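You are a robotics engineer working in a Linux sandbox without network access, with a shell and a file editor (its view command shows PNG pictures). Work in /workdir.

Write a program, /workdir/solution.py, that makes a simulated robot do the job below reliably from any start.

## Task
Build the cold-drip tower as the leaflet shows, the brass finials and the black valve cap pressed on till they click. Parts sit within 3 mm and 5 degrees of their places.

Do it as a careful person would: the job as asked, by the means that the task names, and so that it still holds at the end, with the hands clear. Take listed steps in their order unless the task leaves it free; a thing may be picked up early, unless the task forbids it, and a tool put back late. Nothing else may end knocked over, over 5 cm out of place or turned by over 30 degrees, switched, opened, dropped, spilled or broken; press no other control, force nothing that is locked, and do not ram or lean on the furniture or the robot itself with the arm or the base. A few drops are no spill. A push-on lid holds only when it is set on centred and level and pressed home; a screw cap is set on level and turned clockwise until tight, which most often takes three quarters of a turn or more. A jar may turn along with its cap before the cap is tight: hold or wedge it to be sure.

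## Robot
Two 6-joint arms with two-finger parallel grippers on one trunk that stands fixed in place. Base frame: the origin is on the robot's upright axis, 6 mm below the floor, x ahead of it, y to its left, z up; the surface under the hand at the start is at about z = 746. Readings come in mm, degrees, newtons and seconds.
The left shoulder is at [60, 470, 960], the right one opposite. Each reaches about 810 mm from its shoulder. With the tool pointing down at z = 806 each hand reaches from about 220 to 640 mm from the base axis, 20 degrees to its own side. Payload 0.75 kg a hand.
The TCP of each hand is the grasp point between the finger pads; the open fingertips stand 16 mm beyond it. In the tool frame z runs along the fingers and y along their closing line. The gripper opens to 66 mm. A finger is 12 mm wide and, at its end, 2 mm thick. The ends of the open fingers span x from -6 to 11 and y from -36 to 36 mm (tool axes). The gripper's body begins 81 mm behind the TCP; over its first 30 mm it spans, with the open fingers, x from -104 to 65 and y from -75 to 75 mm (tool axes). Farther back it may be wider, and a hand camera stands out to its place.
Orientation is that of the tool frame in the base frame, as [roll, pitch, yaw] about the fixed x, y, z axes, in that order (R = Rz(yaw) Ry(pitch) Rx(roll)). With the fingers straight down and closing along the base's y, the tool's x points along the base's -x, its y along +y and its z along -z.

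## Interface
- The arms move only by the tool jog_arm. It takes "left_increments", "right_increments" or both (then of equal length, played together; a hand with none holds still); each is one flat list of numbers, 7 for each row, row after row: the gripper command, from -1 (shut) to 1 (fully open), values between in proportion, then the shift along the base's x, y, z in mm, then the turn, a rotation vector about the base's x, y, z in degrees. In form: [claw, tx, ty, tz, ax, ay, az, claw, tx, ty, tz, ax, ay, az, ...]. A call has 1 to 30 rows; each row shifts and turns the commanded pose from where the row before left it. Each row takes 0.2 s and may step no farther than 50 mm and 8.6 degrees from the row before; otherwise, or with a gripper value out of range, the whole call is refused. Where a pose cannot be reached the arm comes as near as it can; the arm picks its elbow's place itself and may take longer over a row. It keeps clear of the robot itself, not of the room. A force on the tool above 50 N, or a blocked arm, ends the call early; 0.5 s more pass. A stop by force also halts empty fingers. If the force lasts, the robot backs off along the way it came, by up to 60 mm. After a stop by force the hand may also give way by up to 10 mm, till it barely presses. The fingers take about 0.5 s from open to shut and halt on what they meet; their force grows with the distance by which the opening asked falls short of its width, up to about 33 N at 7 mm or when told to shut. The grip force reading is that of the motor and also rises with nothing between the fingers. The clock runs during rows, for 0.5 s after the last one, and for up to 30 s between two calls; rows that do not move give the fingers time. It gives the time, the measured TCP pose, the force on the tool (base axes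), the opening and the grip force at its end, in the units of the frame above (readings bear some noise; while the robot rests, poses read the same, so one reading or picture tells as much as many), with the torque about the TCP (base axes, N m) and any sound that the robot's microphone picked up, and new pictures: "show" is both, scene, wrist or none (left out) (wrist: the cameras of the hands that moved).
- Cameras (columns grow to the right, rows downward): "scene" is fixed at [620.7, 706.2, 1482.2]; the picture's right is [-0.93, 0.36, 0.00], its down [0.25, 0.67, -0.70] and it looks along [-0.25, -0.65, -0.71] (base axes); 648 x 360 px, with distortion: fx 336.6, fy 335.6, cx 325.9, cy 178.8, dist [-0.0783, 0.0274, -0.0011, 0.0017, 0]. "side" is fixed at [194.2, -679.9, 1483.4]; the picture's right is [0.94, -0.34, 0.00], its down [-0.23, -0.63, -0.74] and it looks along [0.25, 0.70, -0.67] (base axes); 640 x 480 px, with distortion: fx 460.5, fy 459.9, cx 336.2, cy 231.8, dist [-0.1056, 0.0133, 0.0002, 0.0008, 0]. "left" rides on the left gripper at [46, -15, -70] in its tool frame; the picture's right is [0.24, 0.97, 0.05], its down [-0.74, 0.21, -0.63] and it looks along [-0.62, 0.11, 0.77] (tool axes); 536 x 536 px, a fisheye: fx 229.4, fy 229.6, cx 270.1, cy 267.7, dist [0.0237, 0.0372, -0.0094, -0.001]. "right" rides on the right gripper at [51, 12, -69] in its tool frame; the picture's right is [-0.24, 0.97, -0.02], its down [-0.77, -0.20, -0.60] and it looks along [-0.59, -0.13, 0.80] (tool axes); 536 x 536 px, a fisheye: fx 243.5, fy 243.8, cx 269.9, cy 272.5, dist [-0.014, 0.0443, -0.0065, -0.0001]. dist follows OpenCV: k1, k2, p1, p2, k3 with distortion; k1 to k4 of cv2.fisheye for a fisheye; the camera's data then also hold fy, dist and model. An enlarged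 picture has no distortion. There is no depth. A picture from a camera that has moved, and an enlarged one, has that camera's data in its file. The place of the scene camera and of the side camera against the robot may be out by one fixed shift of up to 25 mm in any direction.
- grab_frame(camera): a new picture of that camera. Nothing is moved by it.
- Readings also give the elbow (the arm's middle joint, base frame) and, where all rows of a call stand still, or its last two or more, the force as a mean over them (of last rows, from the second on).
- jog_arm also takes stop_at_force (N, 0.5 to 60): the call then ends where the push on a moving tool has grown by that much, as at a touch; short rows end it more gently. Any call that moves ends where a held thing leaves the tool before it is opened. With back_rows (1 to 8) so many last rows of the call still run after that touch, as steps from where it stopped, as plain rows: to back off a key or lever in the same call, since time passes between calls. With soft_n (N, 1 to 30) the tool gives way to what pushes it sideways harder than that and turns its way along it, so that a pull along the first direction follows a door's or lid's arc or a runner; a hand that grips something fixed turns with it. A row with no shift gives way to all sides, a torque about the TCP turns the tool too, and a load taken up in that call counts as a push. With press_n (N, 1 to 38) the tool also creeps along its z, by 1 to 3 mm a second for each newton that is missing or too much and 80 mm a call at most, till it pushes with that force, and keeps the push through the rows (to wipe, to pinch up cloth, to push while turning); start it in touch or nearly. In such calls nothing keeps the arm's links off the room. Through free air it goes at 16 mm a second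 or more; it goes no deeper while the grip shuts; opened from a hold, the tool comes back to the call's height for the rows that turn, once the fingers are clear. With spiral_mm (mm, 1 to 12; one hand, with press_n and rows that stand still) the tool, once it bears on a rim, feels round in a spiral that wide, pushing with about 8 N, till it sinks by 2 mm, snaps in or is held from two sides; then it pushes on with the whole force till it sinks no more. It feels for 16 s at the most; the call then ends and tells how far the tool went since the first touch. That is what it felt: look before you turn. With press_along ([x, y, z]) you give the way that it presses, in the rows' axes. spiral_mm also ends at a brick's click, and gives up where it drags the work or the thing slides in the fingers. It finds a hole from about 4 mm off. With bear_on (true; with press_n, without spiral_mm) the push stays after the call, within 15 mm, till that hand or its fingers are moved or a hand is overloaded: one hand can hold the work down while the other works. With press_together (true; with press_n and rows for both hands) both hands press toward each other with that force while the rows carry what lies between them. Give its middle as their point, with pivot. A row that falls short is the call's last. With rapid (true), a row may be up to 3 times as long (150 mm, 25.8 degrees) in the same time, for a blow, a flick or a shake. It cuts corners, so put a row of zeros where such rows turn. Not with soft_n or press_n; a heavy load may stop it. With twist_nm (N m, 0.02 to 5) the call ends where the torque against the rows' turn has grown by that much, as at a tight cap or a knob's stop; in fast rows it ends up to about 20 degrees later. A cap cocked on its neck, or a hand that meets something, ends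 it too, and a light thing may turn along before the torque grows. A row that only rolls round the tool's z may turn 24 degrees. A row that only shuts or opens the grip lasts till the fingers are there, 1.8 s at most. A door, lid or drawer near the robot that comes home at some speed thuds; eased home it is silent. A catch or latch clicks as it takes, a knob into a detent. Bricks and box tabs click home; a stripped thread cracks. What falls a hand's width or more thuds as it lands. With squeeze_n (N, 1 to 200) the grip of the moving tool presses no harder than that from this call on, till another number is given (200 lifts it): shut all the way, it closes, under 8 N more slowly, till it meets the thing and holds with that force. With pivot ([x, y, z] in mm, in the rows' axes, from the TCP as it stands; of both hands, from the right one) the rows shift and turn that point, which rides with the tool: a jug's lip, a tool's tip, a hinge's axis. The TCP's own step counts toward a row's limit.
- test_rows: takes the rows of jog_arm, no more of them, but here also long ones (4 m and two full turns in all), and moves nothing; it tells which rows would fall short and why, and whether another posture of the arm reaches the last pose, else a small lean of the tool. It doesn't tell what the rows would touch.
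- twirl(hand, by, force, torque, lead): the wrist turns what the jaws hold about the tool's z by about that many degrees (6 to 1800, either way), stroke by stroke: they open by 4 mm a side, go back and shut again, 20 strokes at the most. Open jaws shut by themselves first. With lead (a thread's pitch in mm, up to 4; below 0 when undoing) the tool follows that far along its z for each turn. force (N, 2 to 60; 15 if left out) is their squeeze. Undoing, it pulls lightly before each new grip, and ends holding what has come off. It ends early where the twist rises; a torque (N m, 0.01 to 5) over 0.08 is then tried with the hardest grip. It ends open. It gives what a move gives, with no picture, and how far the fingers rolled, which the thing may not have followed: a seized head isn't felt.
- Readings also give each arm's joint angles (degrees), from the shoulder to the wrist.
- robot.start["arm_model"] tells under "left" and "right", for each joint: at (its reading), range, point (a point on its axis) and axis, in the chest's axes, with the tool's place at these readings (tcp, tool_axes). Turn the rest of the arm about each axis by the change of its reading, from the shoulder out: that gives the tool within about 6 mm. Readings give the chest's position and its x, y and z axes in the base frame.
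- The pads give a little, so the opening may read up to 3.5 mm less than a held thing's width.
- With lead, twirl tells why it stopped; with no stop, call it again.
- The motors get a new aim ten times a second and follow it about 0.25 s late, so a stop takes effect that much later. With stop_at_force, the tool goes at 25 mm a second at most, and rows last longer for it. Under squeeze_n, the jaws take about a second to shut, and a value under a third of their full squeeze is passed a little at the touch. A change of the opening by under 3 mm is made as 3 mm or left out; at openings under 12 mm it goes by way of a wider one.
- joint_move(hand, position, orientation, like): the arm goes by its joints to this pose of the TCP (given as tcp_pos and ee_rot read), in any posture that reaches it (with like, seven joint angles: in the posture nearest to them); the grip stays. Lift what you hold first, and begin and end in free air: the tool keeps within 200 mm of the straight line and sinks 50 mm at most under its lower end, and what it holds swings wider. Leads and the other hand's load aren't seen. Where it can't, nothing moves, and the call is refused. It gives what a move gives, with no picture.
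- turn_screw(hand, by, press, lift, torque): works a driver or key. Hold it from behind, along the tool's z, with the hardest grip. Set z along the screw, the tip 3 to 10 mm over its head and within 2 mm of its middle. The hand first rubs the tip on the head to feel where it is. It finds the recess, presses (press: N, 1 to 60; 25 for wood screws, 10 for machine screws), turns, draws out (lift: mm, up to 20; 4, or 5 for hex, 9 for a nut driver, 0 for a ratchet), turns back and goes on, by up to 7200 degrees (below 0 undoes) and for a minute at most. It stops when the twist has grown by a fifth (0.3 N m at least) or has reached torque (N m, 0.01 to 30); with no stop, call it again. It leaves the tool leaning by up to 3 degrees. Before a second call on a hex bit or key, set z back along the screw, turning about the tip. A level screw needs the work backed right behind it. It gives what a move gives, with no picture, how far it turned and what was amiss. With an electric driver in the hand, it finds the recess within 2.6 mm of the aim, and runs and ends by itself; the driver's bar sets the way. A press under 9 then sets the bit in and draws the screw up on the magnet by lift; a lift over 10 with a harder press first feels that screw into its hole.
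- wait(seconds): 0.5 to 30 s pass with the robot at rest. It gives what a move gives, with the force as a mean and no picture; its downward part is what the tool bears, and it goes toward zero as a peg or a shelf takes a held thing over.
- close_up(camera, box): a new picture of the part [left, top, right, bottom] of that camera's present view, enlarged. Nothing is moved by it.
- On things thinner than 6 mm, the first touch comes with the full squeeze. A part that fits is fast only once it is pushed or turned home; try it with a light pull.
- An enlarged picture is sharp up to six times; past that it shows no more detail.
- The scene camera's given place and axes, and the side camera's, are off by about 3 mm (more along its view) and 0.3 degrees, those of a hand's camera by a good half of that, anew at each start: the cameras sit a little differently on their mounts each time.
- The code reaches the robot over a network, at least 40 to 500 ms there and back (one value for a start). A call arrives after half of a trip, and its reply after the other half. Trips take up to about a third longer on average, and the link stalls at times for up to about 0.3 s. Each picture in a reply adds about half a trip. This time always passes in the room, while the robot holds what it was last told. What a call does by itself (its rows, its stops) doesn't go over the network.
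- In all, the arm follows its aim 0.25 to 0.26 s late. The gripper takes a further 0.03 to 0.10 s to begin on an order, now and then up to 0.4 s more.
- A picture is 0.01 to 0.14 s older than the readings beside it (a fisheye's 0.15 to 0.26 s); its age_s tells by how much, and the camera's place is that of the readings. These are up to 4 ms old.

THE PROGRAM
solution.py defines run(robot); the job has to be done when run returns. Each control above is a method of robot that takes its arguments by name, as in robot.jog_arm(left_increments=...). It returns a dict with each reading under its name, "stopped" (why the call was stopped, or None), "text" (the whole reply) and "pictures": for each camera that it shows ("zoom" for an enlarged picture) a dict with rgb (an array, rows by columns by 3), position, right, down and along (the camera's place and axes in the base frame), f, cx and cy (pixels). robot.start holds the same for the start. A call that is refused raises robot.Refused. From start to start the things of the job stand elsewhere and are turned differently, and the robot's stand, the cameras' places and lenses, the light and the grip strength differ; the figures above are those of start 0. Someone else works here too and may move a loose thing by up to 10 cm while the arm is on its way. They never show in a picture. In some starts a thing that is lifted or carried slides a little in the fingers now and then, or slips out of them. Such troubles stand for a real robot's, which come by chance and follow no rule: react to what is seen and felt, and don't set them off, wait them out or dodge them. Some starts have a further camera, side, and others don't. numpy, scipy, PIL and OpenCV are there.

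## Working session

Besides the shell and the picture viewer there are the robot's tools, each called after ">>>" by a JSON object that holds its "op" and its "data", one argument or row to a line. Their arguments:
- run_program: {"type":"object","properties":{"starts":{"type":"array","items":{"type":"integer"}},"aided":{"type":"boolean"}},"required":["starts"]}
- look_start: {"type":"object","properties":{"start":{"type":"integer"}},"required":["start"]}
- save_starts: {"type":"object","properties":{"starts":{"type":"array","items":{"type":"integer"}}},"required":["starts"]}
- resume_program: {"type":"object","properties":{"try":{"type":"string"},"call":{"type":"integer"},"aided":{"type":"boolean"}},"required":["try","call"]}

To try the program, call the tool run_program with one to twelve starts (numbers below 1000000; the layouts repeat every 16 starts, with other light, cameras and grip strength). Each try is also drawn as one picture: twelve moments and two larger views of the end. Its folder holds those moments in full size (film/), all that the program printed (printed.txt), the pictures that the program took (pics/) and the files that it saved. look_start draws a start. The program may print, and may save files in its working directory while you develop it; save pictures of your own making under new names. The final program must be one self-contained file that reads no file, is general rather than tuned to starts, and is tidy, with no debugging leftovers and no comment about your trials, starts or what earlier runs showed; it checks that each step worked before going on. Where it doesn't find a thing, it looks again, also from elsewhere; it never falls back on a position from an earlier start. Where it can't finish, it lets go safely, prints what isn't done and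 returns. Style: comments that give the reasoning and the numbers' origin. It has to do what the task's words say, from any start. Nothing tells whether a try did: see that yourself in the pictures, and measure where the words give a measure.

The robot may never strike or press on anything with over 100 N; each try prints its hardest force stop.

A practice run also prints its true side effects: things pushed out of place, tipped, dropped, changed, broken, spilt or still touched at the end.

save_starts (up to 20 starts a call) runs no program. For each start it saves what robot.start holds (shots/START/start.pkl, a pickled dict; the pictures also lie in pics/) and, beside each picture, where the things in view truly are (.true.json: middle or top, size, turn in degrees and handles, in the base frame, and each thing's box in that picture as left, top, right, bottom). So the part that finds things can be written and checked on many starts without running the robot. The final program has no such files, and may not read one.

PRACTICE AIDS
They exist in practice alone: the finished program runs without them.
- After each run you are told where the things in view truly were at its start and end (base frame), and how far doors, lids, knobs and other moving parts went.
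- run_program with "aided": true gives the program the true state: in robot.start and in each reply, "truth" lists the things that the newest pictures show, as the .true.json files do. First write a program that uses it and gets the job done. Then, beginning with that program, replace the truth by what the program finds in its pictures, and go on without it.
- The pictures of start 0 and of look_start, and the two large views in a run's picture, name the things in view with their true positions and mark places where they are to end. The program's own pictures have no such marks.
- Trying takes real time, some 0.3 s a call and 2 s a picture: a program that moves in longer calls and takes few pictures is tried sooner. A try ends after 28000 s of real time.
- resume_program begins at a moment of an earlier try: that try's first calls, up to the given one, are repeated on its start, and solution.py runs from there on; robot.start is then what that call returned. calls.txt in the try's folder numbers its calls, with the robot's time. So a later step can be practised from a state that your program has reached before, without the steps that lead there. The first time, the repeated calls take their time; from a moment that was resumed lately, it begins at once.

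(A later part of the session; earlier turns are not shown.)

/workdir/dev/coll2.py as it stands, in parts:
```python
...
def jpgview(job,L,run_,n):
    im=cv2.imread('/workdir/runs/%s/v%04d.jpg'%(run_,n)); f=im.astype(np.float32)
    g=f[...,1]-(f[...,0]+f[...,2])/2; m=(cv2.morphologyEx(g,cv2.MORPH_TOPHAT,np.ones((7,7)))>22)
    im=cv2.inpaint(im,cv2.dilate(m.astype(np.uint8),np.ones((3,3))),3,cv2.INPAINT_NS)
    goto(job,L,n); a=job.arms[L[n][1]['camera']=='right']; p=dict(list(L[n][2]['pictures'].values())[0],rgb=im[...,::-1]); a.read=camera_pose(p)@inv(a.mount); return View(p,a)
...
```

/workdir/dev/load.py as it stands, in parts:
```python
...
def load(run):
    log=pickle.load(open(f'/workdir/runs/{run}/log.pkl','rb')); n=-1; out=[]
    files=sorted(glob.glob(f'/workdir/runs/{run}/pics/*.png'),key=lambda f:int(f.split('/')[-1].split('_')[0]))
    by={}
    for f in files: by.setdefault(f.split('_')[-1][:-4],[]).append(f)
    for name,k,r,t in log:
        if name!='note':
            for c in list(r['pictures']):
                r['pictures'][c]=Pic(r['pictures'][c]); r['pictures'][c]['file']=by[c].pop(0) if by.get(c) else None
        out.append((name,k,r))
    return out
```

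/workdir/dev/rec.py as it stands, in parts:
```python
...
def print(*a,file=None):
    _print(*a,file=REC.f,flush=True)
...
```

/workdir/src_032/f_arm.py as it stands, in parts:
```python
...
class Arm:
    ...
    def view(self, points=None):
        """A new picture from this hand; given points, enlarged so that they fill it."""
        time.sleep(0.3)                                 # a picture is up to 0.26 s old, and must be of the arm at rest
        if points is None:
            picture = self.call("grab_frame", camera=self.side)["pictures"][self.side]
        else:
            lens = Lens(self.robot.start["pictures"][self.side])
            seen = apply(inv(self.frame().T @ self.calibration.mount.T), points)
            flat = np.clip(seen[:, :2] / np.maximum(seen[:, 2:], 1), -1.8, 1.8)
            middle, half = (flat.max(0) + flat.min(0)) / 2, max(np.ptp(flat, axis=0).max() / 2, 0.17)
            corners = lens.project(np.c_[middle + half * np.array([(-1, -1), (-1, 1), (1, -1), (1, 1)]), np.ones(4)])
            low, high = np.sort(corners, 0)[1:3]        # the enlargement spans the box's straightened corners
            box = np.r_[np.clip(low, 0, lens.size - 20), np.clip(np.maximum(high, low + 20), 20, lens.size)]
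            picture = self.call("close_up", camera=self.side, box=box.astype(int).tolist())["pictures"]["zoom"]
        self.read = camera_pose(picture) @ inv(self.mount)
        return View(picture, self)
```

View /workdir/out/m.png

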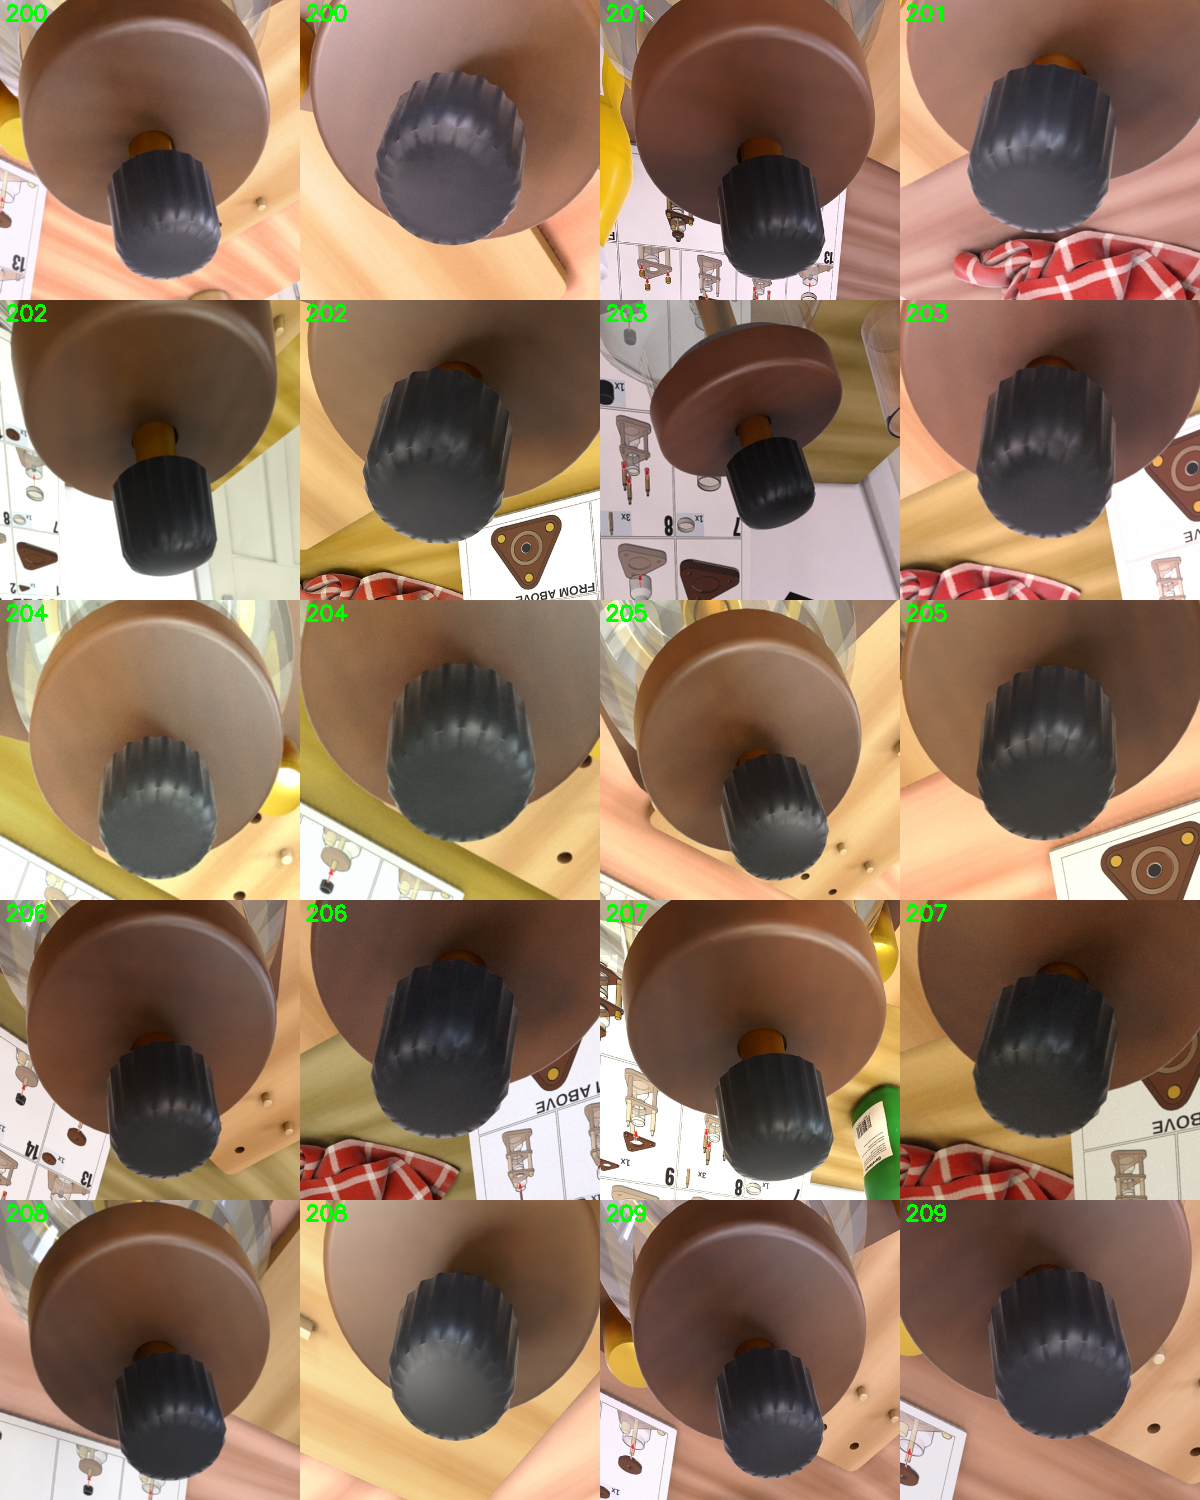

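```bash
cd /workdir && python3 - <<'E'
import glob,numpy as np
for d in sorted(glob.glob('runs/033_start*')):
    L=[l.split() for l in open(d+'/calls.txt') if l[0].isdigit()]
    t=np.array([float(l[1]) for l in L]); dt=np.diff(t)
    print(d[-3:], 'long gaps',[(int(L[i+1][0]),int(t[i+1]),int(dt[i]),L[i+1][3][:5]) for i in np.where(dt>11)[0]], 'grabs',[int(l[0]) for l in L if l[3]=='grab_frame' and float(l[1])>60][:30])
E
sed -n 300,560p src/h_job.py | grep -v "#DEV"
```

```text
200 long gaps [(25, 41, 13, 'joint'), (39, 91, 32, 'joint')] grabs []
201 long gaps [(25, 44, 14, 'joint'), (39, 93, 32, 'joint')] grabs []
202 long gaps [(25, 41, 12, 'joint'), (39, 91, 32, 'joint'), (83, 186, 20, 'joint')] grabs [78, 80, 82]
203 long gaps [(25, 41, 13, 'joint'), (39, 89, 32, 'joint'), (253, 514, 32, 'joint')] grabs [241, 243, 245, 248, 250, 252]
204 long gaps [(25, 41, 13, 'joint'), (45, 89, 26, 'joint'), (59, 138, 32, 'joint')] grabs [42, 44, 46, 48, 50, 53, 55, 57]
205 long gaps [(25, 39, 11, 'joint'), (39, 89, 32, 'joint')] grabs []
206 long gaps [(25, 42, 15, 'joint'), (39, 91, 32, 'joint')] grabs []
207 long gaps [(25, 39, 12, 'joint'), (39, 87, 31, 'joint'), (335, 636, 11, 'joint')] grabs [330, 332, 334]
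208 long gaps [(25, 47, 14, 'joint'), (39, 99, 32, 'joint'), (338, 727, 26, 'joint')] grabs [35, 37, 326, 328, 330, 333, 335, 337]
209 long gaps [(25, 41, 15, 'joint'), (39, 90, 32, 'joint')] grabs []

    def in_hand(self, arm, part, doubt):
        """Looks at the held part, allowing that it has slid by so many mm and degrees; tells if it shows."""
        part.link.loosen(part.doubt(doubt, doubt))
        return self.look(arm, part, 8 + 1.5 * doubt)

    def lay_down(self, arm, part):
        """Puts the part in the hand down on a tray."""
        planner = self.planner
        _, rest = planner.berth(arm, part, inv(part.link.T), planner.rests(arm, part), planner.room(arm, hands=False))
        if rest is None:
            rest = part.taken_from
        self.hover(arm, rest @ inv(part.link.T), 40)
        self.in_hand(arm, part, 2.5)
        self.descend(arm, rest @ inv(part.link.T), (20, 8))
        arm.line(rest @ inv(part.link.T), 2, push=-2 * UP)
        part.pass_to(None, part.doubt(2, 3))
        self.let_go(arm, part)

    def take(self, part):
        """Picks the part up so that it can be put in; if no grasp suits that, it is first laid down better."""
        planner = self.planner
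        for _ in range(4):
            planner.mark_out()
            cost, arm, grasp = planner.choose(part, lambda arm: planner.seats(part))
            relay = planner.choose(part, lambda arm: planner.rests(arm, part)) if cost > 25 else (np.inf,)
            if cost < relay[0] + 15:
                return self.pick(arm, part, grasp)
            if relay[0] == np.inf:
                break
            _, arm, grasp = relay
            self.pick(arm, part, grasp)
            self.lay_down(arm, part)
        raise Trouble("no hand can take it and put it in")

    def let_go(self, arm, part):
        arm.held = None
        if arm.claw < 1:
            arm.grip(arm.opening + 9)
        for lift in np.array([1, 0.6, 0.3]) * (self.planner.lift_for(part) + 10):
            if self.planner.strain(arm, raised(arm.frame().T, lift), 0) < np.inf:
                arm.line(raised(arm.frame().T, lift), 5)
                break
        self.open_wide(arm)

    def marks(self, part):
        """The parts of the tower by which this one's place is told: the topmost flat one, and its guides."""
        earlier = self.kit.parts[:self.kit.parts.index(part)]
        decks = [other for other in earlier if other.kind in ("base", "shelf", "lid")]
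        return decks[-1:] + [guide for guide in self.kit.guides(part) if guide is not decks[-1]]

    def sight(self, part, doubt):
        """Both cameras look at the part and its place, allowing that it or the tower has shifted by so much."""
        part.link.loosen(part.doubt(doubt, doubt))
        self.kit.base.link.loosen(spread((0.5, 0.5, 0), (0, 0, 0.25)) * doubt)
        for guide in self.kit.guides(part):
            guide.link.loosen(guide.doubt(0, WOBBLE.get(guide.kind, 0) * doubt / 3))
        part_shows = tower_shows = False
        for arm in sorted(self.arms, key=lambda arm: arm.held is None):
            mouth = apply(self.kit.target(part), ring_points(part.shape.radius + 20, part.entry - 20, 20)[0])
            view = arm.view(np.vstack([self.around(part, 4 * doubt), mouth]))
            tower_shows |= self.kit.spot_tower(view, self.marks(part))
            part_shows |= self.kit.spot(view, part, part)
        if not part_shows:
            raise Trouble("it does not show at its place")
        if not tower_shows and part.holder in self.arms:
            raise Astray("the tower does not show")

    def place(self, arm, part):
        kit, planner = self.kit, self.planner
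        part.guides, part.entry = part.stages[0]
        _, seat = planner.berth(arm, part, inv(part.link.T), planner.seats(part), planner.room(arm, hands=False))
        if seat is None:
            self.lay_down(arm, part)
            raise Trouble("it has turned in the fingers")
        berth, tool = inv(kit.target(part)) @ seat, seat @ inv(part.link.T)
        self.present(arm, part, tool, kit.headroom(part) + 30 - berth[2, 3])
        floors = [entry * self.belief.scale + 12 for _, entry in part.stages[1:]] + [berth[2, 3]]
        for (part.guides, part.entry), floor in zip(part.stages, floors):
            self.thread(arm, part, pose(rotation=berth[:3, :3]), floor)
        for settled in [part] + [kit.parts[index] for index in part.stages[0][0] if kit.parts[index].kind in WOBBLE]:
            kit.install(settled)
        self.let_go(arm, part)

    def thread(self, arm, part, turn, floor):
        """Brings the part onto its guides and down along them, to so much above its place."""
        entry, aside = part.entry * self.belief.scale, np.zeros(3)

        def tool(height):
            return pose(aside + UP * height) @ self.kit.target(part) @ turn @ inv(part.link.T)

        def miss():
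            return (part.frame().T - self.kit.target(part))[:3, 3] - aside

        def sinks(height):
            for push in (0, 2.5):
                arm.line(tool(height), 2, push=-push * UP)
                if miss()[2] < height + 2.5 + (entry - height) / 15:
                    return True
            return False

        for attempt in range(9):
            if attempt:                                 # the pads spring back once the part is lifted off
                arm.line(tool(entry + 25), 4)
            if attempt in (2, 5):                       # look afresh from elsewhere
                self.watch(arm, part, tool(0), 2 * attempt)
            aside = 1.6 * heading(2.4 * attempt) * (attempt > 2)    # what the pictures get wrong is found by trying
            self.sight(part, 2.5)
            arm.line(tool(entry + 10), 4)
            self.sight(part, 1)
            for _ in range(4):
                arm.line(tool(entry + 6), 2)
                arm.line(tool(entry + 2.5), 2)
                if np.hypot(*miss()[:2]) < 1.0:
                    break
                arm.line(tool(entry + 10), 4)
            if all(sinks(height) for height in np.linspace(max(entry - 5.5, 0), floor, int((entry - floor) / 12) + 2)):
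                break
        else:
            raise Trouble("it does not go in")
        if floor < 1:
            arm.line(tool(0), 2, push=-2 * UP)

    def inspect(self, part, proud):
        """Sees whether the part sits at its place, or no more than so much proud of it."""
        wobble = WOBBLE.get(part.kind, 0)
        part.link.loosen(part.doubt((0, 0, 3), wobble))
        self.kit.base.link.loosen(spread((1.5, 1.5, 0), (0, 0, 1)))
        self.sight(part, 1)
        off = between(pose(part.place), part.link.T)
        if not self.kit.sits(part, proud):
            raise Trouble("it sits off its place")
        play = spread((0.4, 0.4, 0.7 + proud), 0.15 + wobble)   # a seat tells the place better than a picture does
        self.belief.assume(part.link.frame().J, -off, play)

    def press(self, part):
        """Bears on the part with shut fingers, harder and harder, till it clicks."""
        arm, touch = self.planner.poke(part)
        self.tried = [part.frame().T @ touch]
        self.present(arm, part, part.frame().T @ touch, 30)
        self.look(arm, part, 12)
        arm.grip(0)
        self.descend(arm, part.frame().T @ touch, (15, 7, 2))
        for push in range(0, 80, 4):
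            arm.line(raised(part.frame().T @ touch, -4), 2, push=-push * UP)
            slid = (arm.frame().T - part.frame().T @ touch)[:3, 3]
            if arm.clicks or arm.force[2] > 38 or np.linalg.norm(slid) > 6:     # the stiffest fits take about 28 N
                break
        arm.line(raised(part.frame().T @ touch, -2), 2, push=0 * UP)
        self.let_go(arm, part)

    def clicked(self):
        return any(arm.clicks for arm in self.arms)

    def fit(self, part):
        proud = part.entry / 2 if part.kind in PRESSED else 0
        if part.holder is None and self.kit.sits(part, proud):
            self.kit.install(part)
        if part.holder is None:
            self.take(part)
        if part.holder in self.arms:
            self.place(part.holder, part)
        if not proud:
            return self.inspect(part, 0)
        for _ in range(4):
            if self.clicked():
                return self.kit.install(part)
            self.inspect(part, proud)
            self.press(part)
        if not self.clicked():
            self.undone.append("a %s is on, but was not heard to click" % part.kind)

    def back_off(self, part):
        """Lifts the hands out of the work; only one that still has the part stays shut."""
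        for arm in self.arms:
            if arm.held and self.holds(arm, part):
                self.in_hand(arm, part, 7)
                with suppress(Trouble):
                    arm.line(raised(arm.frame().T, part.stages[0][1] + 10))
            elif arm.claw < 1 or self.planner.room(arm)(apply(arm.frame().T, finger_points(66))).min() < 15:
                self.let_go(arm, part)

    def recover(self, part, trouble, afresh):
        """After a mishap, finds what is lost. If the part lies as it did, the next try is to be made another way."""
        self.back_off(part)
        if isinstance(trouble, Astray):
            self.search(self.kit.base)
        if afresh and any(arm.held for arm in self.arms):
            self.lay_down(part.holder, part)
        if not any(arm.held for arm in self.arms):
            before = part.middle()
            self.search(part, afresh)
            if np.linalg.norm(part.middle() - before) < 8:
                self.planner.mishaps += self.tried

    def step(self, part):
        """Does one step of the leaflet, trying again after mishaps."""
        trouble, self.planner.mishaps = None, []
        for arm in self.arms:
            arm.clicks = 0
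        for attempt in range(8):
            try:
                if trouble or not part.found:
                    self.recover(part, trouble, attempt in (3, 6))
                return self.draw_base(part, attempt < 6) if part is self.kit.base else self.fit(part)
            except Trouble as latest:
                trouble = latest
                if isinstance(trouble, Lost):
                    break
        raise trouble

    def give_up(self, part):
        """Frees the hands: a part still held is laid on a tray, or else lowered onto whatever is beneath it."""
        with suppress(Trouble):
            self.back_off(part)
        for arm in self.arms:
            with suppress(Trouble):
                if arm.held:
                    self.lay_down(arm, part)
            with suppress(Trouble):
                if arm.held:
                    clearance, points = self.planner.room(arm), apply(arm.frame().T, laden_points(arm))
                    drop = next(drop for drop in range(0, 900, 3) if clearance(points - drop * UP).min() < 4)
                    arm.line(raised(arm.frame().T, -drop))
                    self.let_go(arm, part)

    def build(self):
        left = list(self.kit.parts)
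        try:
            self.survey()
            while left:
                self.step(left[0])
                left.pop(0)
        except Trouble as trouble:
            self.undone += ["%s (%s)" % (left[0].kind, trouble)] + [part.kind for part in left[1:]]
            self.give_up(left[0])
        for arm in self.arms:
            with suppress(Trouble):
                self.park(arm)


def run(robot):
    job = Job(robot)
    job.build()
```

>>> {"op": "save_starts", "data": {
  "starts": [200,201,202,203,204,205,206,207,208,209]
}}

```text
shots/200: start.pkl, pics/000_scene.true.json, pics/000_right.true.json, pics/000_left.true.json, pics/000_side.true.json
shots/201: start.pkl, pics/000_scene.true.json, pics/000_right.true.json, pics/000_left.true.json, pics/000_side.true.json
shots/202: start.pkl, pics/000_scene.true.json, pics/000_right.true.json, pics/000_left.true.json, pics/000_side.true.json
shots/203: start.pkl, pics/000_scene.true.json, pics/000_right.true.json, pics/000_left.true.json, pics/000_side.true.json
shots/204: start.pkl, pics/000_scene.true.json, pics/000_right.true.json, pics/000_left.true.json, pics/000_side.true.json
shots/205: start.pkl, pics/000_scene.true.json, pics/000_right.true.json, pics/000_left.true.json, pics/000_side.true.json
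shots/206: start.pkl, pics/000_scene.true.json, pics/000_right.true.json, pics/000_left.true.json, pics/000_side.true.json
shots/207: start.pkl, pics/000_scene.true.json, pics/000_right.true.json, pics/000_left.true.json, pics/000_side.true.json
shots/208: start.pkl, pics/000_scene.true.json, pics/000_right.true.json, pics/000_left.true.json, pics/000_side.true.json
shots/209: start.pkl, pics/000_scene.true.json, pics/000_right.true.json, pics/000_left.true.json, pics/000_side.true.json
```

```bash
cd /workdir && cat > dev/why.py <<'E'
# why.py RUN:call ... : the few pictures before a search and the search's first fixed-camera picture
import sys,glob,cv2,numpy as np,json
rows=[]
for a in sys.argv[1:]:
    r,c=a.split(':'); d=glob.glob('/workdir/runs/%s'%r)[0]
    fs=sorted(glob.glob(d+'/pics/*.png'),key=lambda f:int(f.split('/')[-1].split('_')[0]))
    L=[l.split() for l in open(d+'/calls.txt') if l[0].isdigit()]
    shots=[int(l[0]) for l in L if l[3] in('grab_frame','close_up')]
    fs=[f for f in fs if not f.split('/')[-1].startswith('000')]
    k=min(range(len(shots)),key=lambda i:abs(shots[i]-int(c)))
    row=[]
    for i in (k-9,k-6,k-4,k-3,k-2,k-1,k+1):
        im=cv2.resize(cv2.imread(fs[i]),(270,270)); cv2.putText(im,'%s %d'%(r[-3:],shots[i]),(5,20),0,.6,(0,255,0),2); row.append(im)
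    rows.append(np.hstack(row))
cv2.imwrite('/workdir/out/m.png',np.vstack(rows))
E
python3 dev/why.py 033_start202:78 033_start203:241 033_start204:42 033_start207:330 033_start208:326
```

```text
(no output)
```

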